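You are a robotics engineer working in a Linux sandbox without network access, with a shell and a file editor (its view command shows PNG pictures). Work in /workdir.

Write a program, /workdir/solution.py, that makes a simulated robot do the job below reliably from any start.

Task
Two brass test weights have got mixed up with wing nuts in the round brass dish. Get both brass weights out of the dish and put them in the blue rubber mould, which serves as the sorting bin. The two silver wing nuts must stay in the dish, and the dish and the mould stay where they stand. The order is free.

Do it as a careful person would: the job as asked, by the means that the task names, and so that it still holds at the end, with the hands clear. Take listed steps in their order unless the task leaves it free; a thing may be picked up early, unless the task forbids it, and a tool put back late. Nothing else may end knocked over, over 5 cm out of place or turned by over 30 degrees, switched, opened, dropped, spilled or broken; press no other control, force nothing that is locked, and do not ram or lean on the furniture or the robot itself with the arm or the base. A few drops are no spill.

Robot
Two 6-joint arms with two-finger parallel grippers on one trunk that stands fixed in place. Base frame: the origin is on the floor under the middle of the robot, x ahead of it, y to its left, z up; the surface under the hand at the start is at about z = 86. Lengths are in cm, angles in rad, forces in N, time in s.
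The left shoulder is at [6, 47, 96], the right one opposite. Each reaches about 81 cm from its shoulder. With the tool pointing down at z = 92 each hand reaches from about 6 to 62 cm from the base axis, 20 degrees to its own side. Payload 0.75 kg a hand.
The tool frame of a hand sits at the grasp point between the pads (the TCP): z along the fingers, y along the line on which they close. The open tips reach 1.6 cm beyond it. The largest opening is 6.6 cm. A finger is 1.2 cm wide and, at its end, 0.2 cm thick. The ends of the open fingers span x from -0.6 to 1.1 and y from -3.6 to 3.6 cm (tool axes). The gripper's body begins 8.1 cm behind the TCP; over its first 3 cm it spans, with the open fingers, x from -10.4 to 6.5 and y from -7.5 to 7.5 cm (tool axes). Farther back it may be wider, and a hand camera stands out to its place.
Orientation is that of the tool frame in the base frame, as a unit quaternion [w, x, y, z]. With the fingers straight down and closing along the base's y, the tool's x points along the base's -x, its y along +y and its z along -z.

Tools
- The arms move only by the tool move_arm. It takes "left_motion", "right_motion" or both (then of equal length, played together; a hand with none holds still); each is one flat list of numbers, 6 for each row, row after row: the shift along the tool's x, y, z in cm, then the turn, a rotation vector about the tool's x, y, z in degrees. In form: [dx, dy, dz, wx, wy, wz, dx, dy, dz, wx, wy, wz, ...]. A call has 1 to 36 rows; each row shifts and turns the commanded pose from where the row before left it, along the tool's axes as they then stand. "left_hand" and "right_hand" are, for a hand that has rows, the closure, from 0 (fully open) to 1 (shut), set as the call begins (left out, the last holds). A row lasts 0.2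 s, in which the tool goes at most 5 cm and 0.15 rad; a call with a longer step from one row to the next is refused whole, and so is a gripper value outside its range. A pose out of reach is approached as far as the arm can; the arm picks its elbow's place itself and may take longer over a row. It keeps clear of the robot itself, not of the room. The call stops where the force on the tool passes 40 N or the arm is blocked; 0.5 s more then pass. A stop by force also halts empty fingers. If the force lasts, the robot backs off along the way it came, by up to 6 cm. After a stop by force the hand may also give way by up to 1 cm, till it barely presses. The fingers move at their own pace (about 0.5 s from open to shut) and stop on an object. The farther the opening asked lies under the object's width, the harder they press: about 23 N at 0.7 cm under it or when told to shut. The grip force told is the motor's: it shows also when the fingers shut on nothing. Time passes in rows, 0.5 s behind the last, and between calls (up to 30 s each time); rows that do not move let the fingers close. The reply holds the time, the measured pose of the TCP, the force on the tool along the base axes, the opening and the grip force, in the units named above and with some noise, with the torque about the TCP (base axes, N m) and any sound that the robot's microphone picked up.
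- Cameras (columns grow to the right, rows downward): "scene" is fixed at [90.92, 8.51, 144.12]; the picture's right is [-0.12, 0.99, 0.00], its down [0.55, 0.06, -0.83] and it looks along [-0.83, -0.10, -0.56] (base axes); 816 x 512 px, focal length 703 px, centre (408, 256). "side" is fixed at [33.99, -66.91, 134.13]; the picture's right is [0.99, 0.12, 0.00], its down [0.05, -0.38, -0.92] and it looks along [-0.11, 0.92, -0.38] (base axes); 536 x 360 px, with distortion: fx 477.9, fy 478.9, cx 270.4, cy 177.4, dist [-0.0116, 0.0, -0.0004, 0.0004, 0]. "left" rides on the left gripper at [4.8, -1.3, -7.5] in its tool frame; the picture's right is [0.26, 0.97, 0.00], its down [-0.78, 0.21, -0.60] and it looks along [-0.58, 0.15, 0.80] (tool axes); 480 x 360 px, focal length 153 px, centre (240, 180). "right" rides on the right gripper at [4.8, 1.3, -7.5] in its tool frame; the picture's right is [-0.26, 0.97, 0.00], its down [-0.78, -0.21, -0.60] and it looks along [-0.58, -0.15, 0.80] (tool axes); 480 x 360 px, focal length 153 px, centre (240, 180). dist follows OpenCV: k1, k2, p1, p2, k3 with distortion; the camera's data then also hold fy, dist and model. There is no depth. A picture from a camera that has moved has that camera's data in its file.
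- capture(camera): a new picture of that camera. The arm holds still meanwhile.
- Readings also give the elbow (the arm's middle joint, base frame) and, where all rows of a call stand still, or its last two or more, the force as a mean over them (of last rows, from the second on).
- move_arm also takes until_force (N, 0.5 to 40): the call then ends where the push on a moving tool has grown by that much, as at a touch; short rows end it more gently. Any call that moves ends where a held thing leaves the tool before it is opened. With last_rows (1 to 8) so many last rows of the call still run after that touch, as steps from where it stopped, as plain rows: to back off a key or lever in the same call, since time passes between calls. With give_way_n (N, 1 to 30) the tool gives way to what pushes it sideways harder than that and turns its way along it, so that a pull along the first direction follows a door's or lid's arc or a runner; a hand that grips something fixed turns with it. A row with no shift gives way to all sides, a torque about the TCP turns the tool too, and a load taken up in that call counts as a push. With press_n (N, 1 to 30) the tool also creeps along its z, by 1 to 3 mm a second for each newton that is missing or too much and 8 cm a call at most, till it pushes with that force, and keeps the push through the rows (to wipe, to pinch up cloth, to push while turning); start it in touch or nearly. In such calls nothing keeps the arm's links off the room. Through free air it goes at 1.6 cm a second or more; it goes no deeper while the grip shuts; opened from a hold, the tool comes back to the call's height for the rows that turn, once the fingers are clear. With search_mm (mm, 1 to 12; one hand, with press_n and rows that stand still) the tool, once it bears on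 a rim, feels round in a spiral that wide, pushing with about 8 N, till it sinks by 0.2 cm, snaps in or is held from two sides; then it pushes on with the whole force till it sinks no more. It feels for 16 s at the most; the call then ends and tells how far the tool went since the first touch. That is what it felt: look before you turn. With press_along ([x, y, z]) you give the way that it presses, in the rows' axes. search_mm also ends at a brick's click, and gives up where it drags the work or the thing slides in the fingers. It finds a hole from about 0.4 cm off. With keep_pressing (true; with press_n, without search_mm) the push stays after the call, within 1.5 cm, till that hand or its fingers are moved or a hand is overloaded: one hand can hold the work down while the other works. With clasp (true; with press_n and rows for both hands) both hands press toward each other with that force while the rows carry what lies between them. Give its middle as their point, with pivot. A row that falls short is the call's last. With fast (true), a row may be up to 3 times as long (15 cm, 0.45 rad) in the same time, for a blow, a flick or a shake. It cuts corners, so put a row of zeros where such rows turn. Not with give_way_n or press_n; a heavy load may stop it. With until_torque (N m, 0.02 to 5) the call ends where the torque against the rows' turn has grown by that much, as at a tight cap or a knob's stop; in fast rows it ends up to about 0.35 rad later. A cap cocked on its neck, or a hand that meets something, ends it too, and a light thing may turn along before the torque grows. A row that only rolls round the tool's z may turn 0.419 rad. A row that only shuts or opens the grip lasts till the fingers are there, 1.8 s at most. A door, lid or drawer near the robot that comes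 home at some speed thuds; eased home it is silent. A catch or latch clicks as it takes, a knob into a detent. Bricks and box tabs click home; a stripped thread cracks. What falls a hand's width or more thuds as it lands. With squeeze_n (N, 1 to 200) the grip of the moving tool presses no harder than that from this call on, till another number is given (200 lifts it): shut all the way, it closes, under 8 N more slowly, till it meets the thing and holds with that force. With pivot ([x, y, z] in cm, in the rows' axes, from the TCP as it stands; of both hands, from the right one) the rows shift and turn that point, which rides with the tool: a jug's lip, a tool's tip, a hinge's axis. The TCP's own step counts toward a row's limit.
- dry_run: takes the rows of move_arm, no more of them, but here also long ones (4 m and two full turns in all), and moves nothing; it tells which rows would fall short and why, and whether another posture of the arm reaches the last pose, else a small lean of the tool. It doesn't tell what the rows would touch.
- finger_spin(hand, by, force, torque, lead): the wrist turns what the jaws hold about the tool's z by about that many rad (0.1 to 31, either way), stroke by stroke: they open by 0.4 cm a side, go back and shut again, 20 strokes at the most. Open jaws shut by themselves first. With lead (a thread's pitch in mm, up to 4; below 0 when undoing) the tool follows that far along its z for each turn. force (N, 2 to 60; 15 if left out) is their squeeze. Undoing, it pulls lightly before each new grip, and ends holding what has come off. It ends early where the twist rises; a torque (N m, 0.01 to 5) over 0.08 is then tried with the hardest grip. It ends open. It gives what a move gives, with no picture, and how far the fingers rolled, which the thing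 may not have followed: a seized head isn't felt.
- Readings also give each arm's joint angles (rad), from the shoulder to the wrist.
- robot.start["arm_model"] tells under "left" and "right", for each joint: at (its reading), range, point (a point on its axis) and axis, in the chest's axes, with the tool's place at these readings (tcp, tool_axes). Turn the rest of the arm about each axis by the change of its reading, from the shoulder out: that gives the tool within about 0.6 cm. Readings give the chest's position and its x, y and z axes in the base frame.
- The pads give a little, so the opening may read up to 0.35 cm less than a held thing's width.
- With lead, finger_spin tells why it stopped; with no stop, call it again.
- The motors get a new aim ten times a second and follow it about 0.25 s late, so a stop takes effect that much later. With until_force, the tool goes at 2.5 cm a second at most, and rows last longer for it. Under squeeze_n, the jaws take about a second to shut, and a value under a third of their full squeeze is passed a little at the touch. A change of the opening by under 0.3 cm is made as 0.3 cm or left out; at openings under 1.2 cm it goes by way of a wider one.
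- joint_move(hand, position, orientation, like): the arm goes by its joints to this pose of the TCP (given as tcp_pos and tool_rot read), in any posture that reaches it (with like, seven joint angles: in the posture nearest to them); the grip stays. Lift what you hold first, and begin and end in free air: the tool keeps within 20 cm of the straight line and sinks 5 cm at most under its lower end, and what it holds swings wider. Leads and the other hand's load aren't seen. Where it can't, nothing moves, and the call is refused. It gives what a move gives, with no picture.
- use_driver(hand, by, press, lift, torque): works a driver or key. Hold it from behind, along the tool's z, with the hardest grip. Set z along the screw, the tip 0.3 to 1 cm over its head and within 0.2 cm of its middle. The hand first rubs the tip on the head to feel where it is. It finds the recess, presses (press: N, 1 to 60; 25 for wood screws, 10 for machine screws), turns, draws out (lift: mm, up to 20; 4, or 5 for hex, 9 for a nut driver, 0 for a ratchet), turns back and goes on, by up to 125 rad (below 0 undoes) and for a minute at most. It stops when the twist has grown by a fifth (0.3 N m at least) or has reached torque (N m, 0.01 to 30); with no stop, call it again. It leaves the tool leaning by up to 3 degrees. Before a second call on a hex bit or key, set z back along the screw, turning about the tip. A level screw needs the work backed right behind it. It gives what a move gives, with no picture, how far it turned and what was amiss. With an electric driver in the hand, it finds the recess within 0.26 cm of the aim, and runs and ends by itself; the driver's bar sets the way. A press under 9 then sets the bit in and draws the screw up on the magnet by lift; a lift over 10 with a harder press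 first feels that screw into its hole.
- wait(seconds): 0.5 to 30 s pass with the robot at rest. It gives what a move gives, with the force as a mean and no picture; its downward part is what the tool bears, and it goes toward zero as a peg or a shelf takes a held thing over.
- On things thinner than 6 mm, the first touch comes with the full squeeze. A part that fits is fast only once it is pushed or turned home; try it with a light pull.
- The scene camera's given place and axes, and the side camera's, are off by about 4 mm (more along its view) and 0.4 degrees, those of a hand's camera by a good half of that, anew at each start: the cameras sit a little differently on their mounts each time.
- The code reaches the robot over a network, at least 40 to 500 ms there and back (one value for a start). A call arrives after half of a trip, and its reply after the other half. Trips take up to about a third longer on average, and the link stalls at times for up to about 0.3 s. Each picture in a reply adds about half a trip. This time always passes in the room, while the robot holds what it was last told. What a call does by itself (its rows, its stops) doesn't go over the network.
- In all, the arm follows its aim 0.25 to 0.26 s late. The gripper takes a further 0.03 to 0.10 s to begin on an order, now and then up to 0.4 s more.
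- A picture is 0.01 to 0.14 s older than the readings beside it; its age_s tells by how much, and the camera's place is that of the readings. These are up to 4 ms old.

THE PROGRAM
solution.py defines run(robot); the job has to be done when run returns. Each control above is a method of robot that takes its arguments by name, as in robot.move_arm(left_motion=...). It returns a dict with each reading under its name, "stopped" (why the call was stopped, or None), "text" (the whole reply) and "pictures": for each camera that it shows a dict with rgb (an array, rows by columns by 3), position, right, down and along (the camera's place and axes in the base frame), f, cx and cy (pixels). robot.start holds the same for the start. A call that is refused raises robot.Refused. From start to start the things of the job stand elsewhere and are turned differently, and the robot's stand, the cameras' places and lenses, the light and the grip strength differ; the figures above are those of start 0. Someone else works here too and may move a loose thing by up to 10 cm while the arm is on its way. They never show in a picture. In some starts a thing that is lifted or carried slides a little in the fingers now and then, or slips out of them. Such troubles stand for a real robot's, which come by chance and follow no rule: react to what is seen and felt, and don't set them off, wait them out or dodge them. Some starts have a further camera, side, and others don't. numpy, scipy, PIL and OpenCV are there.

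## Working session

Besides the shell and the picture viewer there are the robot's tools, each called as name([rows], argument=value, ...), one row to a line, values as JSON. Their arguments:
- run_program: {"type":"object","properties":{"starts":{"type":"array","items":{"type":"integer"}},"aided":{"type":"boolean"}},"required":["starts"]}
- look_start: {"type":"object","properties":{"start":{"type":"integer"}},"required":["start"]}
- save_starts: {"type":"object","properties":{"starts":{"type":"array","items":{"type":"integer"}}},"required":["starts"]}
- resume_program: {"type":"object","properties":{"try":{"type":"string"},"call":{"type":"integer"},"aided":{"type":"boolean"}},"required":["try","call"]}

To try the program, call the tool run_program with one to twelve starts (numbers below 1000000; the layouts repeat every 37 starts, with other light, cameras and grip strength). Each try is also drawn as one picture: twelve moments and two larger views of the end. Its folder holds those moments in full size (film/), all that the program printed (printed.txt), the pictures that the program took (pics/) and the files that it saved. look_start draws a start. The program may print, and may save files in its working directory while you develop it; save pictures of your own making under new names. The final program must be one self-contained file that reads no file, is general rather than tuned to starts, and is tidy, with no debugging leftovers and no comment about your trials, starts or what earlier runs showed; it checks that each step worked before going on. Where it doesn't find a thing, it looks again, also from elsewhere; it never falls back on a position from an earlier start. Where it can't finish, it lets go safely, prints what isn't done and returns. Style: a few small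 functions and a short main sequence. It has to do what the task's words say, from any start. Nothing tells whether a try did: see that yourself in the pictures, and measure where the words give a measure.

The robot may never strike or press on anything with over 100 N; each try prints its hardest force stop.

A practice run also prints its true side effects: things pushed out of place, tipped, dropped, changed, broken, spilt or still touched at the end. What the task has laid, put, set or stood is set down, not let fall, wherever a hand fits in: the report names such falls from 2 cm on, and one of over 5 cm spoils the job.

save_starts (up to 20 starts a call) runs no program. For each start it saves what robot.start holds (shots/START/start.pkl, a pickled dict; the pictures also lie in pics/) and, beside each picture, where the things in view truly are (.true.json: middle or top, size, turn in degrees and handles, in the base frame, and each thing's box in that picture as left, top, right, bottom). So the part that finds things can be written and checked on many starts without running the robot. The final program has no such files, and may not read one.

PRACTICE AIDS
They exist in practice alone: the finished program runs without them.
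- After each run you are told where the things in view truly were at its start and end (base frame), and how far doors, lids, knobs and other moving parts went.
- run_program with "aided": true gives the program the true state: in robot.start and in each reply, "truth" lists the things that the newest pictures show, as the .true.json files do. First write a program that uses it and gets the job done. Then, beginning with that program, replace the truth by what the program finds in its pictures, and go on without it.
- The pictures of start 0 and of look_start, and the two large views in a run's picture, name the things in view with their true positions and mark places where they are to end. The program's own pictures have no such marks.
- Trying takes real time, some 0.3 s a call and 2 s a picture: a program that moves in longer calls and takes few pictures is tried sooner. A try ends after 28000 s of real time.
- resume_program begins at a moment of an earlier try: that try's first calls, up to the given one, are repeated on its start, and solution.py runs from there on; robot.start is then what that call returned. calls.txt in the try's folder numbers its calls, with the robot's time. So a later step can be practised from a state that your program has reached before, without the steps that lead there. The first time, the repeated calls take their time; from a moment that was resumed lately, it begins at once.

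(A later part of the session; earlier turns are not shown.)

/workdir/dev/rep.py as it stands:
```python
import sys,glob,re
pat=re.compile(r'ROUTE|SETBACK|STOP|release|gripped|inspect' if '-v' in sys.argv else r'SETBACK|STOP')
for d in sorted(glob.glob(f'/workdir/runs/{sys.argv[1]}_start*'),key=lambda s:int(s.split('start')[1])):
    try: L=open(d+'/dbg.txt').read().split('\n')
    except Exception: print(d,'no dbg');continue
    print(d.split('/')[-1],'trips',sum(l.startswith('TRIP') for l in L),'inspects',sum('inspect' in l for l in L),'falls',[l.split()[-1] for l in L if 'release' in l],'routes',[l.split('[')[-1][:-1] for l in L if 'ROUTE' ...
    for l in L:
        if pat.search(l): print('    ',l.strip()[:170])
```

run_program(starts=[212,213,214,215,216,217,218,219,220,221,222,223])

```text
start 212: the program ran to its end; ended at 112 s after 72 calls; force stops 0; side effects: none; picture: runs/031_start212/film.png
truly, at the start (base frame, cm): middle test weight middle [53.0, -14.3, 88.0], turned -3.0 degrees; soap mould middle [45.1, 4.0, 88.5], turned 108.0 degrees; large test weight middle [47.8, -18.1, 88.2], turned -3.0 degrees; wing nut middle [48.0, -13.6, 87.2], turned -3.0 degrees; brass dish middle [50.4, -16.2, 88.9], turned -3.0 degrees; wing nut middle [52.8, -18.8, 87.2], turned -3.0 degrees; diesel injector middle [53.3, 24.8, 92.5], turned -3.0 degrees; workshop rag middle [48.7, -35.7, 86.1], its own corners [[41.0, -44.7, 86.1], [55.8, -44.8, 86.1], [56.0, -27.1, 86.1], [41.3, -27.1, 86.2]], 100% lying open; diesel injector middle [53.5, 28.8, 92.5], turned -3.0 degrees; diesel injector middle [53.7, 32.8, 92.5], turned -3.0 degrees; vice crank middle [32.5, -58.3, 94.3], turned to 0.0 degrees (shut 0.0, open 360.0); injector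 rack middle [53.6, 30.8, 88.0], turned -3.0 degrees; diesel injector middle [53.9, 36.8, 92.5], turned -3.0 degrees
truly, at the end (base frame, cm): middle test weight middle [47.0, 3.4, 88.1], turned -14.0 degrees; soap mould middle [45.1, 4.0, 88.5], turned 108.0 degrees; large test weight middle [44.8, 1.0, 88.3], turned -16.0 degrees; vice crank middle [32.5, -58.3, 94.3], turned to 0.0 degrees (shut 0.0, open 360.0); workshop rag middle [48.7, -35.7, 86.1], its own corners [[41.0, -44.7, 86.1], [55.8, -44.8, 86.1], [56.0, -27.1, 86.1], [41.3, -27.1, 86.2]], 100% lying open; diesel injector middle [53.7, 32.8, 92.5], turned -3.0 degrees; diesel injector middle [53.5, 28.8, 92.5], turned -3.0 degrees; diesel injector middle [53.9, 36.8, 92.5], turned -3.0 degrees; diesel injector middle [53.3, 24.8, 92.5], turned -3.0 degrees; bench vice jaw middle [43.8, -58.9, 94.3], slid to 0.0 (shut 0.0, open 5.6); injector rack middle [53.6, 30.8, 88.0], turned -3.0 degrees; brass dish middle [50.4, -16.2, 88.9], turned -3.0 degrees; wing nut middle [48.0, -13.6, 87.2], turned -3.0 degrees; wing nut middle [52.8, -18.8, 87.2], turned -3.0 degrees; rusty pipe nipple middle [53.6, 50.6, 87.3], turned 87.0 degrees; rusty coach bolt middle [53.3, 56.3, 86.9], turned 87.0 degrees
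truly, parts that move: vice crank turns from 0 (shut) to 360 (open) degrees: 0 at the start, 0 to 0 on the way, 0 at the end; bench vice jaw slides from 0 (shut) to 56 (open) mm: 0 at the start, 0 to 0 on the way, 0 at the end; blow booth door turns from 0 (shut) to 105 (open) degrees: 0 at the start, 0 to 0 on the way, 0 at the end; battery charger switch turns from 0 (shut) to 70 (open) degrees: -0 at the start, -0 to -0 on the way, -0 at the end; injector tester pump lever turns from 0 (shut) to 40 (open) degrees: -0 at the start, -0 to -0 on the way, -0 at the end
The large weight is in the mould.
The small weight is in the mould.

start 213: the program ran to its end; ended at 331 s after 167 calls; force stops 0; side effects: none; picture: runs/031_start213/film.png
truly, at the start (base frame, cm): middle test weight middle [53.1, -9.8, 88.0], turned 6.0 degrees; soap mould middle [41.4, 11.6, 88.5], turned 153.0 degrees; large test weight middle [48.5, -14.3, 88.2], turned 6.0 degrees; diesel injector middle [44.7, 25.5, 92.5], turned 6.0 degrees; wing nut middle [48.1, -9.8, 87.2], turned 6.0 degrees; brass dish middle [50.8, -12.0, 88.9], turned 6.0 degrees; diesel injector middle [44.4, 29.5, 92.5], turned 6.0 degrees; wing nut middle [53.5, -14.3, 87.2], turned 6.0 degrees; diesel injector middle [44.0, 33.5, 92.5], turned 6.0 degrees; workshop rag middle [48.8, -35.0, 86.1], its own corners [[42.5, -45.0, 86.1], [57.1, -43.0, 86.1], [54.8, -25.4, 86.1], [40.2, -27.5, 86.2]], 100% lying open; injector rack middle [44.2, 31.5, 88.0], turned 6.0 degrees; diesel injector middle [43.6, 37.5, 92.5], turned 6.0 degrees; vice crank middle [36.0, -59.7, 94.3], turned to 0.0 degrees (shut 0.0, open 360.0); blow booth door middle [69.9, -35.5, 97.7], turned to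 0.0 degrees (shut 0.0, open 105.0)
truly, at the end (base frame, cm): middle test weight middle [43.2, 11.9, 87.6], turned -25.0 degrees; soap mould middle [41.4, 11.6, 88.5], turned 153.0 degrees; large test weight middle [40.0, 13.4, 87.8], turned 77.0 degrees; diesel injector middle [44.0, 33.5, 92.5], turned 6.0 degrees; diesel injector middle [43.6, 37.5, 92.5], turned 6.0 degrees; diesel injector middle [44.4, 29.5, 92.5], turned 6.0 degrees; diesel injector middle [44.7, 25.5, 92.5], turned 6.0 degrees; injector rack middle [44.2, 31.5, 88.0], turned 6.0 degrees; rusty pipe nipple middle [41.3, 51.1, 87.3], turned 96.0 degrees; vice crank middle [36.0, -59.7, 94.3], turned to 0.0 degrees (shut 0.0, open 360.0); workshop rag middle [48.8, -35.0, 86.1], its own corners [[42.5, -45.0, 86.1], [57.1, -43.0, 86.1], [54.8, -25.4, 86.1], [40.2, -27.5, 86.2]], 100% lying open; rusty coach bolt middle [40.2, 56.8, 86.9], turned 96.0 degrees; bench vice jaw middle [47.3, -58.6, 94.3], slid to 0.0 (shut 0.0, open 5.6); wing nut middle [48.0, -10.1, 87.2], turned 5.0 degrees; brass dish middle [50.7, -12.3, 88.9], turned 5.0 degrees; rusty hinge strap middle [40.1, 63.3, 86.4], turned 96.0 degrees
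truly, parts that move: vice crank turns from 0 (shut) to 360 (open) degrees: 0 at the start, 0 to 0 on the way, 0 at the end; blow booth door turns from 0 (shut) to 105 (open) degrees: 0 at the start, 0 to 0 on the way, 0 at the end; battery charger switch turns from 0 (shut) to 70 (open) degrees: -0 at the start, -0 to -0 on the way, -0 at the end; injector tester pump lever turns from 0 (shut) to 40 (open) degrees: -0 at the start, -0 to -0 on the way, -0 at the end; pressure pipe union turns from 0 (shut) to 85 (open) degrees: 85 at the start, 85 to 85 on the way, 85 at the end; bench vice jaw slides from 0 (shut) to 56 (open) mm: 0 at the start, 0 to 0 on the way, 0 at the end
Looking again: the weight slipped out.
Looking again: the weight slipped out.
Looking again: the weight slipped out.
Looking again: the weight slipped out.
The large weight is in the mould.
The small weight is in the mould.

start 214: the program ran to its end; ended at 114 s after 71 calls; force stops 0; side effects: none; picture: runs/031_start214/film.png
truly, at the start (base frame, cm): middle test weight middle [46.8, -25.4, 88.0], turned -6.0 degrees; soap mould middle [50.4, -9.2, 88.5], turned -9.0 degrees; large test weight middle [41.4, -28.8, 88.2], turned -6.0 degrees; rusty coach bolt middle [46.9, 42.5, 86.9], turned 84.0 degrees; rusty hinge strap middle [48.1, 48.9, 86.4], turned 84.0 degrees; rusty pipe nipple middle [46.8, 36.7, 87.3], turned 84.0 degrees; brass dish middle [44.1, -27.1, 88.9], turned -6.0 degrees; workshop rag middle [36.9, -49.1, 86.1], its own corners [[28.7, -57.7, 86.1], [43.4, -58.6, 86.1], [44.7, -41.0, 86.1], [30.0, -40.0, 86.2]], 100% lying open; wing nut middle [41.9, -24.4, 87.2], turned -6.0 degrees; wing nut middle [46.4, -29.9, 87.2],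 turned -6.0 degrees; diesel injector middle [46.4, 22.9, 92.5], turned -6.0 degrees; diesel injector middle [45.9, 18.9, 92.5], turned -6.0 degrees; blow booth door middle [57.4, -53.9, 97.7], turned to 0.0 degrees (shut 0.0, open 105.0); diesel injector middle [45.5, 15.0, 92.5], turned -6.0 degrees; injector rack middle [45.7, 17.0, 88.0], turned -6.0 degrees; wire wheel switch middle [69.9, 32.5, 90.8], turned to 0.0 degrees (shut 0.0, open 70.0)
truly, at the end (base frame, cm): middle test weight middle [52.8, -8.5, 88.1], turned 24.0 degrees; soap mould middle [50.4, -9.2, 88.5], turned -9.0 degrees; large test weight middle [48.8, -9.9, 88.3], turned 42.0 degrees; diesel injector middle [46.4, 22.9, 92.5], turned -6.0 degrees; wing nut middle [41.9, -24.4, 87.2], turned -6.0 degrees; brass dish middle [44.1, -27.1, 88.9], turned -6.0 degrees; workshop rag middle [36.9, -49.1, 86.1], its own corners [[28.7, -57.7, 86.1], [43.4, -58.6, 86.1], [44.7, -41.0, 86.1], [30.0, -40.0, 86.2]], 100% lying open; diesel injector middle [45.9, 18.9, 92.5], turned -6.0 degrees; wing nut middle [46.4, -29.9, 87.2], turned -6.0 degrees; rusty pipe nipple middle [46.8, 36.7, 87.3], turned 84.0 degrees; diesel injector middle [45.5, 15.0, 92.5], turned -6.0 degrees; rusty coach bolt middle [46.9, 42.5, 86.9], turned 84.0 degrees; injector rack middle [45.7, 17.0, 88.0], turned -6.0 degrees; diesel injector middle [45.1, 11.0, 92.5], turned -6.0 degrees; rusty hinge strap middle [48.1, 48.9, 86.4], turned 84.0 degrees; vice crank middle [19.4, -70.7, 94.3], turned to 0.0 degrees (shut 0.0, open 360.0)
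truly, parts that move: blow booth door turns from 0 (shut) to 105 (open) degrees: 0 at the start, 0 to 0 on the way, 0 at the end; wire wheel switch turns from 0 (shut) to 70 (open) degrees: 0 at the start, 0 to 0 on the way, 0 at the end; battery charger switch turns from 0 (shut) to 70 (open) degrees: -0 at the start, -0 to -0 on the way, -0 at the end; injector tester pump lever turns from 0 (shut) to 40 (open) degrees: -0 at the start, -0 to -0 on the way, -0 at the end; pressure pipe union turns from 0 (shut) to 85 (open) degrees: 85 at the start, 85 to 85 on the way, 85 at the end; vice crank turns from 0 (shut) to 360 (open) degrees: 0 at the start, 0 to 0 on the way, 0 at the end
The large weight is in the mould.
The small weight is in the mould.

start 215: the program ran to its end; ended at 111 s after 71 calls; force stops 0; side effects: none; picture: runs/031_start215/film.png
truly, at the start (base frame, cm): middle test weight middle [53.4, -8.3, 88.0], turned -1.0 degrees; soap mould middle [51.7, 4.4, 88.5], turned 85.0 degrees; large test weight middle [48.3, -12.2, 88.2], turned -1.0 degrees; workshop rag middle [44.9, -32.8, 86.1], its own corners [[37.5, -42.0, 86.1], [52.3, -41.7, 86.1], [52.0, -24.0, 86.1], [37.3, -24.4, 86.2]], 100% lying open; wing nut middle [48.4, -7.7, 87.2], turned -1.0 degrees; brass dish middle [50.8, -10.3, 88.9], turned -1.0 degrees; diesel injector middle [47.8, 27.8, 92.5], turned -1.0 degrees; wing nut middle [53.3, -12.8, 87.2], turned -1.0 degrees; diesel injector middle [47.9, 31.8, 92.5], turned -1.0 degrees; diesel injector middle [48.0, 35.8, 92.5], turned -1.0 degrees; vice crank middle [29.4, -55.9, 94.3], turned to 0.0 degrees (shut 0.0, open 360.0); injector rack middle [47.9, 33.8, 88.0], turned -1.0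 degrees; bench vice jaw middle [40.7, -56.1, 94.3], slid to 0.0 (shut 0.0, open 5.6); diesel injector middle [48.0, 39.8, 92.5], turned -1.0 degrees; blow booth door middle [65.8, -35.7, 97.7], turned to 0.0 degrees (shut 0.0, open 105.0)
truly, at the end (base frame, cm): middle test weight middle [53.4, 5.1, 88.1], turned -4.0 degrees; soap mould middle [51.7, 4.4, 88.5], turned 85.0 degrees; large test weight middle [51.6, 1.8, 88.3], turned 9.0 degrees; vice crank middle [29.4, -55.9, 94.3], turned to 0.0 degrees (shut 0.0, open 360.0); diesel injector middle [47.9, 31.8, 92.5], turned -1.0 degrees; diesel injector middle [48.0, 35.8, 92.5], turned -1.0 degrees; diesel injector middle [47.8, 27.8, 92.5], turned -1.0 degrees; diesel injector middle [48.0, 39.8, 92.5], turned -1.0 degrees; workshop rag middle [44.9, -32.8, 86.1], its own corners [[37.5, -42.0, 86.1], [52.3, -41.7, 86.1], [52.0, -24.0, 86.1], [37.3, -24.4, 86.2]], 100% lying open; bench vice jaw middle [40.7, -56.1, 94.3], slid to 0.0 (shut 0.0, open 5.6); injector rack middle [47.9, 33.8, 88.0], turned -1.0 degrees; rusty pipe nipple middle [47.3, 53.6, 87.3], turned 89.0 degrees; rusty coach bolt middle [46.8, 59.3, 86.9], turned 89.0 degrees; brass dish middle [50.8, -10.3, 88.9], turned -1.0 degrees; wing nut middle [48.4, -7.7, 87.2], turned -1.0 degrees; wing nut middle [53.3, -12.8, 87.2], turned -1.0 degrees
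truly, parts that move: vice crank turns from 0 (shut) to 360 (open) degrees: 0 at the start, 0 to 0 on the way, 0 at the end; bench vice jaw slides from 0 (shut) to 56 (open) mm: 0 at the start, 0 to 0 on the way, 0 at the end; blow booth door turns from 0 (shut) to 105 (open) degrees: 0 at the start, 0 to 0 on the way, 0 at the end; battery charger switch turns from 0 (shut) to 70 (open) degrees: -0 at the start, -0 to -0 on the way, -0 at the end; injector tester pump lever turns from 0 (shut) to 40 (open) degrees: -0 at the start, -0 to -0 on the way, -0 at the end; pressure pipe union turns from 0 (shut) to 85 (open) degrees: 85 at the start, 85 to 85 on the way, 85 at the end
The large weight is in the mould.
The small weight is in the mould.

start 216: the program ran to its end; ended at 128 s after 89 calls; force stops 0; side effects: none; picture: runs/031_start216/film.png
truly, at the start (base frame, cm): middle test weight middle [35.4, -14.4, 88.0], turned -5.0 degrees; soap mould middle [45.1, -1.2, 88.5], turned 76.0 degrees; large test weight middle [30.1, -17.9, 88.2], turned -5.0 degrees; diesel injector middle [45.1, 20.9, 92.5], turned -5.0 degrees; brass dish middle [32.7, -16.1, 88.9], turned -5.0 degrees; wing nut middle [30.5, -13.4, 87.2], turned -5.0 degrees; wing nut middle [35.0, -18.9, 87.2], turned -5.0 degrees; diesel injector middle [45.5, 24.8, 92.5], turned -5.0 degrees; diesel injector middle [45.9, 28.8, 92.5], turned -5.0 degrees; injector rack middle [45.7, 26.8, 88.0], turned -5.0 degrees; workshop rag middle [37.6, -39.4, 86.1], its own corners [[29.5, -48.0, 86.1], [44.2, -48.8, 86.1], [45.3, -31.1, 86.1], [30.6, -30.3, 86.2]], 100% lying open; diesel injector middle [46.3, 32.8, 92.5], turned -5.0 degrees; blow booth door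 middle [58.2, -43.8, 97.7], turned to 0.0 degrees (shut 0.0, open 105.0); injector tester pump lever middle [71.0, 16.4, 109.9], turned to -0.0 degrees (shut 0.0, open 40.0)
truly, at the end (base frame, cm): middle test weight middle [46.8, 0.5, 88.1], turned -25.0 degrees; soap mould middle [45.1, -1.2, 88.5], turned 76.0 degrees; large test weight middle [44.4, -2.8, 88.3], turned -60.0 degrees; workshop rag middle [37.6, -39.4, 86.1], its own corners [[29.5, -48.0, 86.1], [44.2, -48.8, 86.1], [45.3, -31.1, 86.1], [30.6, -30.3, 86.2]], 100% lying open; diesel injector middle [46.3, 32.8, 92.5], turned -5.0 degrees; diesel injector middle [45.9, 28.8, 92.5], turned -5.0 degrees; wing nut middle [35.0, -18.9, 87.2], turned -5.0 degrees; brass dish middle [32.7, -16.1, 88.9], turned -5.0 degrees; diesel injector middle [45.5, 24.8, 92.5], turned -5.0 degrees; diesel injector middle [45.1, 20.9, 92.5], turned -5.0 degrees; wing nut middle [30.5, -13.4, 87.2], turned -5.0 degrees; injector rack middle [45.7, 26.8, 88.0], turned -5.0 degrees; vice crank middle [20.3, -61.2, 94.3], turned to 0.0 degrees (shut 0.0, open 360.0); rusty pipe nipple middle [46.6, 46.6, 87.3], turned 85.0 degrees; bench vice jaw middle [31.6, -62.2, 94.3], slid to 0.0 (shut 0.0, open 5.6); rusty coach bolt middle [46.5, 52.4, 86.9], turned 85.0 degrees
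truly, parts that move: blow booth door turns from 0 (shut) to 105 (open) degrees: 0 at the start, 0 to 0 on the way, 0 at the end; injector tester pump lever turns from 0 (shut) to 40 (open) degrees: -0 at the start, -0 to -0 on the way, -0 at the end; vice crank turns from 0 (shut) to 360 (open) degrees: 0 at the start, 0 to 0 on the way, 0 at the end; bench vice jaw slides from 0 (shut) to 56 (open) mm: 0 at the start, 0 to 0 on the way, 0 at the end; battery charger switch turns from 0 (shut) to 70 (open) degrees: -0 at the start, -0 to -0 on the way, -0 at the end; pressure pipe union turns from 0 (shut) to 85 (open) degrees: 85 at the start, 85 to 85 on the way, 85 at the end
Looking again: the weight slipped out.
The large weight is in the mould.
The small weight is in the mould.

start 217: the program ran to its end; ended at 117 s after 76 calls; force stops 0; side effects: none; picture: runs/031_start217/film.png
truly, at the start (base frame, cm): middle test weight middle [63.3, -5.1, 88.0], turned 5.0 degrees; soap mould middle [49.9, 10.9, 88.5], turned -43.0 degrees; large test weight middle [58.7, -9.5, 88.2], turned 5.0 degrees; diesel injector middle [41.7, 29.1, 92.5], turned 5.0 degrees; diesel injector middle [41.3, 33.1, 92.5], turned 5.0 degrees; workshop rag middle [45.3, -31.5, 86.1], its own corners [[39.0, -41.4, 86.1], [53.6, -39.5, 86.1], [51.4, -22.0, 86.1], [36.8, -23.9, 86.2]], 100% lying open; diesel injector middle [40.9, 37.1, 92.5], turned 5.0 degrees; injector rack middle [41.1, 35.1, 88.0], turned 5.0 degrees; diesel injector middle [40.6, 41.0, 92.5], turned 5.0 degrees; wing nut middle [58.3, -5.0, 87.2], turned 5.0 degrees; brass dish middle [61.0, -7.3, 88.9], turned 5.0 degrees; wing nut middle [63.7, -9.6, 87.2], turned 5.0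 degrees
truly, at the end (base frame, cm): middle test weight middle [50.1, 12.3, 88.1], turned 20.0 degrees; soap mould middle [49.9, 10.9, 88.5], turned -43.0 degrees; large test weight middle [52.5, 9.1, 88.3], turned 8.0 degrees; diesel injector middle [41.3, 33.1, 92.5], turned 5.0 degrees; diesel injector middle [40.9, 37.1, 92.5], turned 5.0 degrees; diesel injector middle [41.7, 29.1, 92.5], turned 5.0 degrees; diesel injector middle [40.6, 41.0, 92.5], turned 5.0 degrees; injector rack middle [41.1, 35.1, 88.0], turned 5.0 degrees; vice crank middle [32.4, -56.1, 94.3], turned to 0.0 degrees (shut 0.0, open 360.0); workshop rag middle [45.3, -31.5, 86.1], its own corners [[39.0, -41.4, 86.1], [53.6, -39.5, 86.1], [51.4, -22.0, 86.1], [36.8, -23.9, 86.2]], 100% lying open; bench vice jaw middle [43.7, -55.1, 94.3], slid to 0.0 (shut 0.0, open 5.6); rusty pipe nipple middle [38.3, 54.7, 87.3], turned 95.0 degrees; rusty coach bolt middle [37.3, 60.3, 86.9], turned 95.0 degrees; rusty hinge strap middle [37.2, 66.9, 86.4], turned 95.0 degrees; blow booth door middle [66.4, -32.1, 97.7], turned to 0.0 degrees (shut 0.0, open 105.0); injector tester pump lever middle [68.0, 29.5, 109.9], turned to -0.0 degrees (shut 0.0, open 40.0)
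truly, parts that move: injector tester pump lever turns from 0 (shut) to 40 (open) degrees: -0 at the start, -0 to -0 on the way, -0 at the end; vice crank turns from 0 (shut) to 360 (open) degrees: 0 at the start, 0 to 0 on the way, 0 at the end; bench vice jaw slides from 0 (shut) to 56 (open) mm: 0 at the start, 0 to 0 on the way, 0 at the end; blow booth door turns from 0 (shut) to 105 (open) degrees: 0 at the start, 0 to 0 on the way, 0 at the end; battery charger switch turns from 0 (shut) to 70 (open) degrees: -0 at the start, -0 to -0 on the way, -0 at the end; pressure pipe union turns from 0 (shut) to 85 (open) degrees: 85 at the start, 85 to 85 on the way, 85 at the end; gauge valve turns from 0 (shut) to 90 (open) degrees: 0 at the start, 0 to 0 on the way, 0 at the end
The large weight is in the mould.
The small weight is in the mould.

start 218: the program ran to its end; ended at 222 s after 129 calls; force stops 0; side effects: none; picture: runs/031_start218/film.png
truly, at the start (base frame, cm): middle test weight middle [55.4, -6.6, 88.0], turned 1.0 degrees; soap mould middle [54.1, 7.5, 88.5], turned 141.0 degrees; large test weight middle [50.5, -10.7, 88.2], turned 1.0 degrees; workshop rag middle [44.0, -31.5, 86.1], its own corners [[37.0, -41.0, 86.1], [51.7, -40.1, 86.1], [50.8, -22.4, 86.1], [36.1, -23.4, 86.2]], 100% lying open; brass dish middle [52.9, -8.7, 88.9], turned 1.0 degrees; wing nut middle [55.5, -11.1, 87.2], turned 1.0 degrees; wing nut middle [50.4, -6.2, 87.2], turned 1.0 degrees; blow booth door middle [65.0, -33.6, 97.7], turned to 0.0 degrees (shut 0.0, open 105.0); diesel injector middle [44.5, 29.2, 92.5], turned 1.0 degrees; diesel injector middle [44.4, 33.2, 92.5], turned 1.0 degrees; battery charger switch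 middle [70.3, -8.3, 90.5], turned to -0.0 degrees (shut 0.0, open 70.0); diesel injector middle [44.3, 37.2, 92.5], turned 1.0 degrees; bench vice jaw middle [40.8, -54.9, 94.3], slid to 0.0 (shut 0.0, open 5.6); injector rack middle [44.4, 35.2, 88.0], turned 1.0 degrees; blow booth air valve middle [77.7, -40.6, 115.4], turned to 0.0 degrees (shut 0.0, open 90.0); vice crank middle [29.4, -55.2, 94.3], turned to 0.0 degrees (shut 0.0, open 360.0)
truly, at the end (base frame, cm): middle test weight middle [53.7, 8.0, 88.1], turned 31.0 degrees; soap mould middle [54.1, 7.5, 88.5], turned 141.0 degrees; large test weight middle [51.1, 9.9, 88.3], turned 18.0 degrees; diesel injector middle [44.4, 33.2, 92.5], turned 1.0 degrees; diesel injector middle [44.3, 37.2, 92.5], turned 1.0 degrees; diesel injector middle [44.5, 29.2, 92.5], turned 1.0 degrees; diesel injector middle [44.2, 41.2, 92.5], turned 1.0 degrees; vice crank middle [29.4, -55.2, 94.3], turned to 0.0 degrees (shut 0.0, open 360.0); injector rack middle [44.4, 35.2, 88.0], turned 1.0 degrees; workshop rag middle [44.0, -31.5, 86.1], its own corners [[37.0, -41.0, 86.1], [51.7, -40.1, 86.1], [50.8, -22.4, 86.1], [36.1, -23.4, 86.2]], 100% lying open; bench vice jaw middle [40.8, -54.9, 94.3], slid to 0.0 (shut 0.0, open 5.6); blow booth door middle [65.0, -33.6, 97.7], turned to 0.0 degrees (shut 0.0, open 105.0); brass dish middle [52.9, -8.7, 88.9], turned 1.0 degrees; wing nut middle [50.4, -6.2, 87.2], turned 1.0 degrees; wing nut middle [55.5, -11.1, 87.2], turned 1.0 degrees
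truly, parts that move: blow booth door turns from 0 (shut) to 105 (open) degrees: 0 at the start, 0 to 0 on the way, 0 at the end; battery charger switch turns from 0 (shut) to 70 (open) degrees: -0 at the start, -0 to -0 on the way, -0 at the end; bench vice jaw slides from 0 (shut) to 56 (open) mm: 0 at the start, 0 to 0 on the way, 0 at the end; blow booth air valve turns from 0 (shut) to 90 (open) degrees: 0 at the start, 0 to 0 on the way, 0 at the end; vice crank turns from 0 (shut) to 360 (open) degrees: 0 at the start, 0 to 0 on the way, 0 at the end; injector tester pump lever turns from 0 (shut) to 40 (open) degrees: -0 at the start, -0 to -0 on the way, -0 at the end
The large weight is in the mould.
The small weight is in the mould.

start 219: the program ran to its end; ended at 131 s after 73 calls; force stops 0; side effects: none; picture: runs/031_start219/film.png
truly, at the start (base frame, cm): middle test weight middle [42.8, -11.9, 88.0], turned -3.0 degrees; soap mould middle [42.7, 2.5, 88.5], turned 75.0 degrees; large test weight middle [37.6, -15.7, 88.2], turned -3.0 degrees; wing nut middle [37.9, -11.2, 87.2], turned -3.0 degrees; brass dish middle [40.2, -13.8, 88.9], turned -3.0 degrees; wing nut middle [42.6, -16.4, 87.2], turned -3.0 degrees; diesel injector middle [49.4, 23.8, 92.5], turned -3.0 degrees; workshop rag middle [44.6, -36.7, 86.1], its own corners [[36.9, -45.7, 86.1], [51.7, -45.8, 86.1], [52.0, -28.1, 86.1], [37.3, -28.0, 86.2]], 100% lying open; diesel injector middle [49.6, 27.8, 92.5], turned -3.0 degrees; diesel injector middle [49.8, 31.8, 92.5], turned -3.0 degrees; injector rack middle [49.7, 29.8, 88.0], turned -3.0 degrees; diesel injector middle [50.0, 35.8, 92.5], turned -3.0 degrees; vice crank middle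 [28.4, -59.3, 94.3], turned to 0.0 degrees (shut 0.0, open 360.0); blow booth door middle [65.4, -40.2, 97.7], turned to 0.0 degrees (shut 0.0, open 105.0); bench vice jaw middle [39.7, -59.8, 94.3], slid to 0.0 (shut 0.0, open 5.6)
truly, at the end (base frame, cm): middle test weight middle [43.5, 4.4, 88.1], turned 33.0 degrees; soap mould middle [42.7, 2.5, 88.5], turned 75.0 degrees; large test weight middle [43.0, 0.4, 88.3], turned -17.0 degrees; diesel injector middle [49.8, 31.8, 92.5], turned -3.0 degrees; diesel injector middle [50.0, 35.8, 92.5], turned -3.0 degrees; vice crank middle [28.4, -59.3, 94.3], turned to 0.0 degrees (shut 0.0, open 360.0); diesel injector middle [49.6, 27.8, 92.5], turned -3.0 degrees; workshop rag middle [44.6, -36.7, 86.1], its own corners [[36.9, -45.7, 86.1], [51.7, -45.8, 86.1], [52.0, -28.1, 86.1], [37.3, -28.0, 86.2]], 100% lying open; diesel injector middle [49.4, 23.8, 92.5], turned -3.0 degrees; brass dish middle [40.2, -13.8, 88.9], turned -3.0 degrees; wing nut middle [42.6, -16.4, 87.2], turned -3.0 degrees; injector rack middle [49.7, 29.8, 88.0], turned -3.0 degrees; wing nut middle [37.9, -11.2, 87.2], turned -3.0 degrees; bench vice jaw middle [39.7, -59.8, 94.3], slid to 0.0 (shut 0.0, open 5.6); rusty pipe nipple middle [49.7, 49.6, 87.3], turned 87.0 degrees; rusty coach bolt middle [49.4, 55.3, 86.9], turned 87.0 degrees
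truly, parts that move: vice crank turns from 0 (shut) to 360 (open) degrees: 0 at the start, 0 to 0 on the way, 0 at the end; blow booth door turns from 0 (shut) to 105 (open) degrees: 0 at the start, 0 to 0 on the way, 0 at the end; bench vice jaw slides from 0 (shut) to 56 (open) mm: 0 at the start, 0 to 0 on the way, 0 at the end; battery charger switch turns from 0 (shut) to 70 (open) degrees: -0 at the start, -0 to -0 on the way, -0 at the end; injector tester pump lever turns from 0 (shut) to 40 (open) degrees: -0 at the start, -0 to -0 on the way, -0 at the end
The large weight is in the mould.
The small weight is in the mould.

start 220: the program ran to its end; ended at 108 s after 73 calls; force stops 0; side effects: none; picture: runs/031_start220/film.png
truly, at the start (base frame, cm): middle test weight middle [61.7, -14.4, 88.0], turned -6.0 degrees; soap mould middle [50.1, 4.6, 88.5], turned -53.0 degrees; large test weight middle [56.3, -17.8, 88.2], turned -6.0 degrees; diesel injector middle [47.6, 23.4, 92.5], turned -6.0 degrees; workshop rag middle [39.3, -36.7, 86.1], its own corners [[31.0, -45.2, 86.1], [45.8, -46.2, 86.1], [47.1, -28.6, 86.1], [32.4, -27.6, 86.2]], 100% lying open; diesel injector middle [48.1, 27.4, 92.5], turned -6.0 degrees; diesel injector middle [48.5, 31.3, 92.5], turned -6.0 degrees; injector rack middle [48.3, 29.3, 88.0], turned -6.0 degrees; diesel injector middle [48.9, 35.3, 92.5], turned -6.0 degrees; wing nut middle [56.8, -13.3, 87.2], turned -6.0 degrees; brass dish middle [59.0, -16.1, 88.9], turned -6.0 degrees; blow booth door middle [59.8, -41.5, 97.7], turned to 0.0 degrees (shut 0.0, open 105.0); vice crank middle [21.7, -58.3, 94.3], turned to 0.0 degrees (shut 0.0, open 360.0); wing nut middle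 [61.2, -18.8, 87.2], turned -6.0 degrees; bench vice jaw middle [33.0, -59.5, 94.3], slid to 0.0 (shut 0.0, open 5.6)
truly, at the end (base frame, cm): middle test weight middle [50.7, 6.7, 88.1], turned 4.0 degrees; soap mould middle [50.1, 4.6, 88.5], turned -53.0 degrees; large test weight middle [51.7, 1.9, 88.3], turned -2.0 degrees; workshop rag middle [39.3, -36.7, 86.1], its own corners [[31.0, -45.2, 86.1], [45.8, -46.2, 86.1], [47.1, -28.6, 86.1], [32.4, -27.6, 86.2]], 100% lying open; vice crank middle [21.7, -58.3, 94.3], turned to 0.0 degrees (shut 0.0, open 360.0); diesel injector middle [48.5, 31.3, 92.5], turned -6.0 degrees; diesel injector middle [48.1, 27.4, 92.5], turned -6.0 degrees; diesel injector middle [48.9, 35.3, 92.5], turned -6.0 degrees; diesel injector middle [47.6, 23.4, 92.5], turned -6.0 degrees; bench vice jaw middle [33.0, -59.5, 94.3], slid to 0.0 (shut 0.0, open 5.6); injector rack middle [48.3, 29.3, 88.0], turned -6.0 degrees; rusty pipe nipple middle [49.4, 49.1, 87.3], turned 84.0 degrees; blow booth door middle [59.8, -41.5, 97.7], turned to 0.0 degrees (shut 0.0, open 105.0); rusty coach bolt middle [49.5, 54.9, 86.9], turned 84.0 degrees; wing nut middle [56.8, -13.3, 87.2], turned -6.0 degrees; brass dish middle [59.0, -16.1, 88.9], turned -6.0 degrees
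truly, parts that move: blow booth door turns from 0 (shut) to 105 (open) degrees: 0 at the start, 0 to 0 on the way, 0 at the end; vice crank turns from 0 (shut) to 360 (open) degrees: 0 at the start, 0 to 0 on the way, 0 at the end; bench vice jaw slides from 0 (shut) to 56 (open) mm: 0 at the start, 0 to 0 on the way, 0 at the end; battery charger switch turns from 0 (shut) to 70 (open) degrees: -0 at the start, -0 to -0 on the way, -0 at the end; blow booth air valve turns from 0 (shut) to 90 (open) degrees: 0 at the start, 0 to 0 on the way, 0 at the end; injector tester pump lever turns from 0 (shut) to 40 (open) degrees: -0 at the start, -0 to -0 on the way, -0 at the end; pressure pipe union turns from 0 (shut) to 85 (open) degrees: 85 at the start, 85 to 85 on the way, 85 at the end; gauge valve turns from 0 (shut) to 90 (open) degrees: 0 at the start, 0 to 0 on the way, 0 at the end
The large weight is in the mould.
The small weight is in the mould.

start 221: the program ran to its end; ended at 108 s after 71 calls; force stops 0; side effects: none; picture: runs/031_start221/film.png
truly, at the start (base frame, cm): middle test weight middle [48.2, -16.9, 88.0], turned -7.0 degrees; soap mould middle [44.5, 1.3, 88.5], turned -53.0 degrees; large test weight middle [42.7, -20.3, 88.2], turned -7.0 degrees; wing nut middle [43.3, -15.8, 87.2], turned -7.0 degrees; diesel injector middle [47.8, 19.4, 92.5], turned -7.0 degrees; brass dish middle [45.5, -18.6, 88.9], turned -7.0 degrees; wing nut middle [47.6, -21.4, 87.2], turned -7.0 degrees; diesel injector middle [48.3, 23.4, 92.5], turned -7.0 degrees; diesel injector middle [48.8, 27.3, 92.5], turned -7.0 degrees; workshop rag middle [38.8, -40.6, 86.1], its own corners [[30.5, -49.0, 86.1], [45.2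, -50.2, 86.1], [46.8, -32.6, 86.1], [32.1, -31.4, 86.2]], 100% lying open; injector rack middle [48.5, 25.3, 88.0], turned -7.0 degrees; diesel injector middle [49.2, 31.3, 92.5], turned -7.0 degrees; blow booth door middle [59.3, -45.6, 97.7], turned to 0.0 degrees (shut 0.0, open 105.0); battery charger switch middle [68.0, -21.3, 90.5], turned to -0.0 degrees (shut 0.0, open 70.0)
truly, at the end (base frame, cm): middle test weight middle [43.9, 3.7, 88.1], turned 23.0 degrees; soap mould middle [44.5, 1.3, 88.5], turned -53.0 degrees; large test weight middle [45.4, -0.2, 88.3], turned -2.0 degrees; workshop rag middle [38.8, -40.6, 86.1], its own corners [[30.5, -49.0, 86.1], [45.2, -50.2, 86.1], [46.8, -32.6, 86.1], [32.1, -31.4, 86.2]], 100% lying open; diesel injector middle [49.2, 31.3, 92.5], turned -7.0 degrees; diesel injector middle [48.8, 27.3, 92.5], turned -7.0 degrees; diesel injector middle [48.3, 23.4, 92.5], turned -7.0 degrees; diesel injector middle [47.8, 19.4, 92.5], turned -7.0 degrees; vice crank middle [21.0, -62.0, 94.3], turned to 0.0 degrees (shut 0.0, open 360.0); brass dish middle [45.5, -18.6, 88.9], turned -7.0 degrees; injector rack middle [48.5, 25.3, 88.0], turned -7.0 degrees; wing nut middle [43.3, -15.8, 87.2], turned -7.0 degrees; wing nut middle [47.6, -21.4, 87.2], turned -7.0 degrees; bench vice jaw middle [32.3, -63.3, 94.3], slid to 0.0 (shut 0.0, open 5.6); rusty pipe nipple middle [49.9, 45.1, 87.3], turned 83.0 degrees; rusty coach bolt middle [50.0, 50.9, 86.9], turned 83.0 degrees
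truly, parts that move: blow booth door turns from 0 (shut) to 105 (open) degrees: 0 at the start, 0 to 0 on the way, 0 at the end; battery charger switch turns from 0 (shut) to 70 (open) degrees: -0 at the start, -0 to -0 on the way, -0 at the end; vice crank turns from 0 (shut) to 360 (open) degrees: 0 at the start, 0 to 0 on the way, 0 at the end; bench vice jaw slides from 0 (shut) to 56 (open) mm: 0 at the start, 0 to 0 on the way, 0 at the end; injector tester pump lever turns from 0 (shut) to 40 (open) degrees: -0 at the start, -0 to -0 on the way, -0 at the end; pressure pipe union turns from 0 (shut) to 85 (open) degrees: 85 at the start, 85 to 85 on the way, 85 at the end
The large weight is in the mould.
The small weight is in the mould.

start 222: the program ran to its end; ended at 127 s after 73 calls; force stops 0; side effects: none; picture: runs/031_start222/film.png
truly, at the start (base frame, cm): middle test weight middle [41.3, -4.4, 88.0], turned 5.0 degrees; soap mould middle [37.6, 15.3, 88.5], turned 1.0 degrees; large test weight middle [36.6, -8.8, 88.2], turned 5.0 degrees; wing nut middle [36.2, -4.3, 87.2], turned 5.0 degrees; brass dish middle [38.9, -6.6, 88.9], turned 5.0 degrees; wing nut middle [41.6, -8.9, 87.2], turned 5.0 degrees; diesel injector middle [44.5, 32.0, 92.5], turned 5.0 degrees; diesel injector middle [44.2, 36.0, 92.5], turned 5.0 degrees; workshop rag middle [47.8, -28.6, 86.1], its own corners [[41.3, -38.5, 86.1], [56.0, -36.7, 86.1], [54.0, -19.1, 86.1], [39.3, -21.0, 86.2]], 100% lying open; diesel injector middle [43.9, 40.0, 92.5], turned 5.0 degrees; injector rack middle [44.0, 38.0, 88.0], turned 5.0 degrees; diesel injector middle [43.5, 44.0, 92.5], turned 5.0 degrees
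truly, at the end (base frame, cm): middle test weight middle [39.6, 14.9, 88.1], turned -71.0 degrees; soap mould middle [37.6, 15.3, 88.5], turned 1.0 degrees; large test weight middle [35.8, 14.1, 88.3], turned 13.0 degrees; diesel injector middle [44.2, 36.0, 92.5], turned 5.0 degrees; diesel injector middle [44.5, 32.0, 92.5], turned 5.0 degrees; diesel injector middle [43.9, 40.0, 92.5], turned 5.0 degrees; vice crank middle [34.7, -53.1, 94.3], turned to 0.0 degrees (shut 0.0, open 360.0); diesel injector middle [43.5, 44.0, 92.5], turned 5.0 degrees; injector rack middle [44.0, 38.0, 88.0], turned 5.0 degrees; bench vice jaw middle [46.0, -52.2, 94.3], slid to 0.0 (shut 0.0, open 5.6); workshop rag middle [47.8, -28.6, 86.1], its own corners [[41.3, -38.5, 86.1], [56.0, -36.7, 86.1], [54.0, -19.1, 86.1], [39.3, -21.0, 86.2]], 100% lying open; rusty pipe nipple middle [41.4, 57.6, 87.3], turned 95.0 degrees; wing nut middle [41.6, -8.9, 87.2], turned 5.0 degrees; brass dish middle [38.9, -6.6, 88.9], turned 5.0 degrees; wing nut middle [36.2, -4.3, 87.2], turned 5.0 degrees; rusty coach bolt middle [40.4, 63.3, 86.9], turned 95.0 degrees
truly, parts that move: vice crank turns from 0 (shut) to 360 (open) degrees: 0 at the start, 0 to 0 on the way, 0 at the end; bench vice jaw slides from 0 (shut) to 56 (open) mm: 0 at the start, 0 to 0 on the way, 0 at the end; blow booth door turns from 0 (shut) to 105 (open) degrees: 0 at the start, 0 to 0 on the way, 0 at the end; battery charger switch turns from 0 (shut) to 70 (open) degrees: -0 at the start, -0 to -0 on the way, -0 at the end; injector tester pump lever turns from 0 (shut) to 40 (open) degrees: -0 at the start, -0 to -0 on the way, -0 at the end; pressure pipe union turns from 0 (shut) to 85 (open) degrees: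 85 at the start, 85 to 85 on the way, 85 at the end
The large weight is in the mould.
The small weight is in the mould.

start 223: the program ran to its end; ended at 199 s after 98 calls; force stops 0; side effects: none; picture: runs/031_start223/film.png
truly, at the start (base frame, cm): middle test weight middle [46.0, -12.5, 88.0], turned -4.0 degrees; soap mould middle [59.2, 6.1, 88.5], turned -153.0 degrees; large test weight middle [40.7, -16.2, 88.2], turned -4.0 degrees; brass dish middle [43.3, -14.3, 88.9], turned -4.0 degrees; wing nut middle [41.0, -11.7, 87.2], turned -4.0 degrees; wing nut middle [45.6, -17.0, 87.2], turned -4.0 degrees; workshop rag middle [47.6, -37.4, 86.1], its own corners [[39.7, -46.2, 86.1], [54.4, -46.6, 86.1], [55.2, -29.0, 86.1], [40.4, -28.5, 86.2]], 100% lying open; diesel injector middle [53.7, 23.0, 92.5], turned -4.0 degrees; diesel injector middle [54.0, 27.0, 92.5], turned -4.0 degrees; diesel injector middle [54.3, 31.0, 92.5], turned -4.0 degrees; injector rack middle [54.2, 29.0, 88.0], turned -4.0 degrees; diesel injector middle [54.6, 35.0, 92.5], turned -4.0 degrees; vice crank middle [30.8, -59.6, 94.3], turned to 0.0 degrees (shut 0.0, open 360.0)
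truly, at the end (base frame, cm): middle test weight middle [61.0, 5.5, 87.6], turned 38.0 degrees; soap mould middle [59.3, 6.0, 88.5], turned -153.0 degrees; large test weight middle [57.0, 4.4, 88.3], turned -116.0 degrees; vice crank middle [30.8, -59.6, 94.3], turned to 0.0 degrees (shut 0.0, open 360.0); workshop rag middle [47.6, -37.4, 86.1], its own corners [[39.7, -46.2, 86.1], [54.4, -46.6, 86.1], [55.2, -29.0, 86.1], [40.4, -28.5, 86.2]], 100% lying open; diesel injector middle [54.3, 31.0, 92.5], turned -4.0 degrees; brass dish middle [43.3, -14.3, 88.9], turned -4.0 degrees; diesel injector middle [54.0, 27.0, 92.5], turned -4.0 degrees; diesel injector middle [54.6, 35.0, 92.5], turned -4.0 degrees; wing nut middle [45.6, -17.0, 87.2], turned -4.0 degrees; diesel injector middle [53.7, 23.0, 92.5], turned -4.0 degrees; wing nut middle [41.0, -11.7, 87.2], turned -4.0 degrees; bench vice jaw middle [42.2, -60.4, 94.3], slid to 0.0 (shut 0.0, open 5.6); injector rack middle [54.2, 29.0, 88.0], turned -4.0 degrees; rusty pipe nipple middle [54.6, 48.8, 87.3], turned 86.0 degrees; rusty coach bolt middle [54.5, 54.5, 86.9], turned 86.0 degrees
truly, parts that move: vice crank turns from 0 (shut) to 360 (open) degrees: 0 at the start, 0 to 0 on the way, 0 at the end; bench vice jaw slides from 0 (shut) to 56 (open) mm: 0 at the start, 0 to 0 on the way, 0 at the end; blow booth door turns from 0 (shut) to 105 (open) degrees: 0 at the start, 0 to 0 on the way, 0 at the end; battery charger switch turns from 0 (shut) to 70 (open) degrees: -0 at the start, -0 to -0 on the way, -0 at the end; injector tester pump lever turns from 0 (shut) to 40 (open) degrees: -0 at the start, -0 to -0 on the way, -0 at the end; pressure pipe union turns from 0 (shut) to 85 (open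) degrees: 85 at the start, 85 to 85 on the way, 85 at the end; gauge valve turns from 0 (shut) to 90 (open) degrees: 0 at the start, 0 to 0 on the way, 0 at the end
Looking again: the weight slipped out.
The large weight is in the mould.
The small weight is in the mould.
```

```bash
cd /workdir; python3 dev/rep.py 030 | cut -c1-150; python3 dev/rep.py 031 | cut -c1-150; grep -n "TRIP\|gripped\|STOP\|hold \|SETBACK\|release\|ROUTE" runs/031_start213/dbg.txt | cut -c1-140;  grep -n "TRIP\|gripped\|STOP\|hold \|SETBACK\|release\|ROUTE\|inspect" runs/031_start223/dbg.txt | cut -c1-140
```

```text
030_start200 trips 4 inspects 7 falls ['0.26', '0.23', '0.68'] routes ['29.7, 10.0', '46.5, 10.2, 54.1, 9.5', '1.9, 10.6', '3.2, 10.3']
     SETBACK the small weight is no longer where it was
030_start201 trips 4 inspects 6 falls ['0.06', '0.06', '0.57', '0.43'] routes ['32.5, 27.5, 39.3, 15.4', '1.1, 23.2', '47.4, 20.1, 55.7, 10.5', '2.4, 
030_start202 trips 2 inspects 4 falls ['0.23', '1.08'] routes ['390.8, 10.8, 11.1', '498.1, 6.6']
030_start203 trips 2 inspects 4 falls ['-0.14', '0.74'] routes ['11.1, 2.1', '12.7, 2.5']
030_start204 trips 2 inspects 4 falls ['1.28', '1.25'] routes ['27.8, 18.0, 39.2, 19.7', '37.9, 16.2, 51.5, 16.7']
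030_start205 trips 3 inspects 5 falls ['0.35', '-0.03', '0.27'] routes ['12.5, 14.9, 19.1, 7.8', '0.8, 15.1', '12.1, 16.4, 19.6, 12.6']
030_start206 trips 2 inspects 4 falls ['0.49', '0.82'] routes ['9.5, 3.4', '10.7, 2.7']
030_start207 trips 2 inspects 4 falls ['0.32', '0.87'] routes ['727.5, 1.1', '670.1, 2.3']
030_start208 trips 2 inspects 4 falls ['0.13', '1.25'] routes ['15.3, 6.1', '18.9, 4.3']
030_start209 trips 2 inspects 4 falls ['0.19', '0.31'] routes ['2.0, 56.7', '2.3, 49.2']
030_start210 trips 2 inspects 4 falls ['0.37', '0.34'] routes ['3.7, 24.7', '4.9, 20.2']
030_start211 trips 2 inspects 4 falls ['0.01', '0.61'] routes ['4.3, 3.3', '3.4, 8.6']
031_start212 trips 2 inspects 4 falls ['0.21', '0.30'] routes ['104.1, 2.7', '91.7, 9.5']
031_start213 trips 6 inspects 8 falls ['1.34', '1.42'] routes ['28.1, 10.7, 35.3, 10.1', '34.9, 5.5', '104.5, 25.2, 20.2', '127.9, 10.4, 12.8', '116.3
     STOP 57.31525685496043 stopped in row 8 (right hand): the held thing left the tool; the commanded pose is now the measured one [13.2, 10.3, 4.5] 
     SETBACK the weight slipped out
     STOP 52.93499930922685 stopped in row 1 (right hand): the held thing left the tool; the commanded pose is now the measured one [2.1, 2.8, 0.6] 95
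     SETBACK the weight slipped out
     STOP 56.86271755507107 stopped in row 8 (right hand): the held thing left the tool; the commanded pose is now the measured one [-1.9, -2.0, 0.0] 
     SETBACK the weight slipped out
     STOP 57.465497903616786 stopped in row 8 (right hand): the held thing left the tool; the commanded pose is now the measured one [-6.3, -5.2, -1.3
     SETBACK the weight slipped out
031_start214 trips 2 inspects 4 falls ['0.65', '0.49'] routes ['604.9, 2.4', '599.3, 2.5']
031_start215 trips 2 inspects 4 falls ['0.53', '1.50'] routes ['19.8, 10.0, 28.2, 13.6', '26.7, 9.2']
031_start216 trips 3 inspects 5 falls ['-0.00', '0.97'] routes ['12.7, 5.9', '12.5, 4.2', '16.5, 4.4']
     STOP 42.87884718709455 stopped in row 8 (right hand): the held thing left the tool; the commanded pose is now the measured one [-0.4, 0.0, 0.6] 2
     SETBACK the weight slipped out
031_start217 trips 2 inspects 4 falls ['0.54', '0.51'] routes ['94.0, 14.4, 17.2', '147.1, 13.8, 17.6']
031_start218 trips 4 inspects 6 falls ['0.35', '1.16', '0.31', '1.13'] routes ['22.3, 15.7, 33.9, 15.5', '5.8, 13.2', '29.5, 13.6, 40.7, 13.1', '5.4, 
031_start219 trips 2 inspects 4 falls ['1.06', '1.10'] routes ['13.4, 6.6', '17.6, 6.0']
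031_start220 trips 2 inspects 4 falls ['0.31', '0.76'] routes ['446.4, 10.8, 16.7', '575.1, 5.4']
031_start221 trips 2 inspects 4 falls ['0.19', '0.98'] routes ['76.3, 5.4', '87.0, 3.7']
031_start222 trips 2 inspects 4 falls ['0.44', '0.59'] routes ['6.4, 10.5', '6.6, 8.6']
031_start223 trips 3 inspects 6 falls ['0.44', '1.34'] routes ['18.6, 15.2, 29.5, 19.8', '24.4, 15.7, 36.8, 13.6', '10.2, 33.3, 18.3, 20.9']
     STOP 57.456957107431535 stopped in row 7 (right hand): the held thing left the tool; the commanded pose is now the measured one [11.1, 13.8, 4.6]
     SETBACK the weight slipped out
9:TRIP large [ 48.85 -13.97  87.67] [-0. -0.  1.]
19:    ROUTE right [40.  0. 86.] [28.1, 10.7, 35.3, 10.1]
46:    gripped 2.48 span 2.57 held [0.4  0.18 1.27] [ 0.04  0.   -1.  ]
47:    STOP 57.31525685496043 stopped in row 8 (right hand): the held thing left the tool; the commanded pose is now the measured one [13.2,
48:SETBACK the weight slipped out
57:TRIP small [53.41 -9.34 87.52] [-0. -0.  1.]
60:    ROUTE right None [34.9, 5.5]
80:    gripped 2.09 span 2.13 held [0.19 0.06 1.23] [-0.45 -0.01 -0.89]
84:    STOP 52.93499930922685 stopped in row 1 (right hand): the held thing left the tool; the commanded pose is now the measured one [2.1, 
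85:SETBACK the weight slipped out
94:TRIP small [ 48.71 -13.06  87.5 ] [-0.76 -0.64 -0.01]
100:    ROUTE right [40.  0. 86.] [104.5, 25.2, 20.2]
121:    gripped 2.09 span 2.16 held [ 0.33 -0.03  1.13] [ 1.   -0.    0.02]
122:    STOP 56.86271755507107 stopped in row 8 (right hand): the held thing left the tool; the commanded pose is now the measured one [-1.9
123:SETBACK the weight slipped out
132:TRIP small [53.15 -8.71 87.5 ] [ 1.   -0.03  0.  ]
138:    ROUTE right None [127.9, 10.4, 12.8]
160:    gripped 2.09 span 2.12 held [0.49 0.06 1.12] [-0.92 -0.01  0.4 ]
168:    hold [ 0.47 -0.07  1.16] [-0.91 -0.01  0.41] width 2.09
174:    hold [ 0.53 -0.03  1.11] [-0.93  0.02  0.37] width 2.09
180:    hold [ 0.21 -0.06  1.6 ] [-0.95  0.02  0.31] width 2.09
186:    hold [ 0.49 -0.04  1.28] [-0.95  0.03  0.32] width 2.09
187:    release at [42.7  11.76 89.2 ] [0.37 0.88 0.29] fall 1.34
193:TRIP large [ 51.3  -15.55  87.68] [ 0.92 -0.39  0.  ]
199:    ROUTE right [40.  0. 86.] [116.3, 28.2, 25.5]
225:    gripped 2.52 span 2.57 held [-0.67 -0.12  1.31] [-0.96  0.    0.27]
226:    STOP 57.465497903616786 stopped in row 8 (right hand): the held thing left the tool; the commanded pose is now the measured one [-6.
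227:SETBACK the weight slipped out
235:TRIP large [ 49.3  -15.46  87.67] [ 0.88 -0.47  0.  ]
241:    ROUTE right None [117.4, 19.9, 22.0]
261:    gripped 3.56 span 3.82 held [0.68 0.48 0.84] [ 0.05 -0.99  0.1 ]
269:    hold [0.92 0.54 1.13] [-0.04 -1.    0.08] width 3.53
275:    hold [0.79 0.53 1.4 ] [-0.01 -1.    0.07] width 3.53
281:    hold [0.98 0.54 1.48] [ 0.01 -1.    0.09] width 3.53
285:    hold [0.58 0.4  1.69] [ 0.07 -1.    0.  ] width 3.53
286:    release at [39.4  14.02 89.24] [ 0.96 -0.27 -0.04] fall 1.42
3:  inspect dish [ 43.85 -14.68  86.4 ] right 0.0 missing ['large', 'small']
9:TRIP large [ 41.04 -15.74  87.67] [-0.01 -0.    1.  ]
19:    ROUTE right None [18.6, 15.2, 29.5, 19.8]
39:    gripped 0.9 span 0.92 held [ 1.78 -0.    2.82] [-0.57 -0.01 -0.82]
47:    hold [ 1.99 -0.08  3.09] [-0.59  0.01 -0.81] width 0.9
53:    hold [ 2.03 -0.16  3.19] [-0.59  0.02 -0.81] width 0.9
59:    hold [ 1.99 -0.13  3.11] [-0.57  0.02 -0.82] width 0.9
63:    hold [ 1.99 -0.13  3.11] [-0.57  0.02 -0.82] width 0.9
64:    release at [56.38  4.66 88.42] [-0.14 -0.1   0.99] fall 0.44
67:  inspect mould [59.03  6.46 86.5 ] right 0.0 missing []
70:TRIP small [ 46.11 -12.52  87.51] [-0. -0.  1.]
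80:    ROUTE right [46.  2. 86.] [24.4, 15.7, 36.8, 13.6]
103:    gripped 2.1 span 2.14 held [0.42 0.05 0.88] [-0.3   0.01 -0.96]
107:    STOP 57.456957107431535 stopped in row 7 (right hand): the held thing left the tool; the commanded pose is now the measured one [11.
108:SETBACK the weight slipped out
111:  inspect None [45.29  1.02 94.81] left 0.0 missing ['small']
114:  inspect None [43.59  3.03 87.1 ] left 0.0 missing ['small']
117:TRIP small [43.49  2.99 87.1 ] [-0.74  0.67 -0.  ]
127:    ROUTE left None [10.2, 33.3, 18.3, 20.9]
143:    gripped 2.1 span 2.16 held [ 0.71 -0.06  1.08] [ 0.8   0.01 -0.6 ]
152:    hold [0.78 0.11 1.03] [ 0.79 -0.01 -0.61] width 2.1
158:    hold [0.67 0.12 1.1 ] [ 0.8  -0.01 -0.6 ] width 2.1
164:    hold [0.7  0.08 1.08] [ 0.79  0.   -0.61] width 2.1
168:    hold [0.7  0.08 1.08] [ 0.79  0.   -0.61] width 2.1
169:    release at [61.72  5.24 88.98] [-0.57  0.82 -0.04] fall 1.34
172:  inspect mould [59.2   5.69 86.5 ] left 0.0 missing []
176:  inspect dish [ 43.95 -14.73  86.4 ] right 0.0 missing []
```

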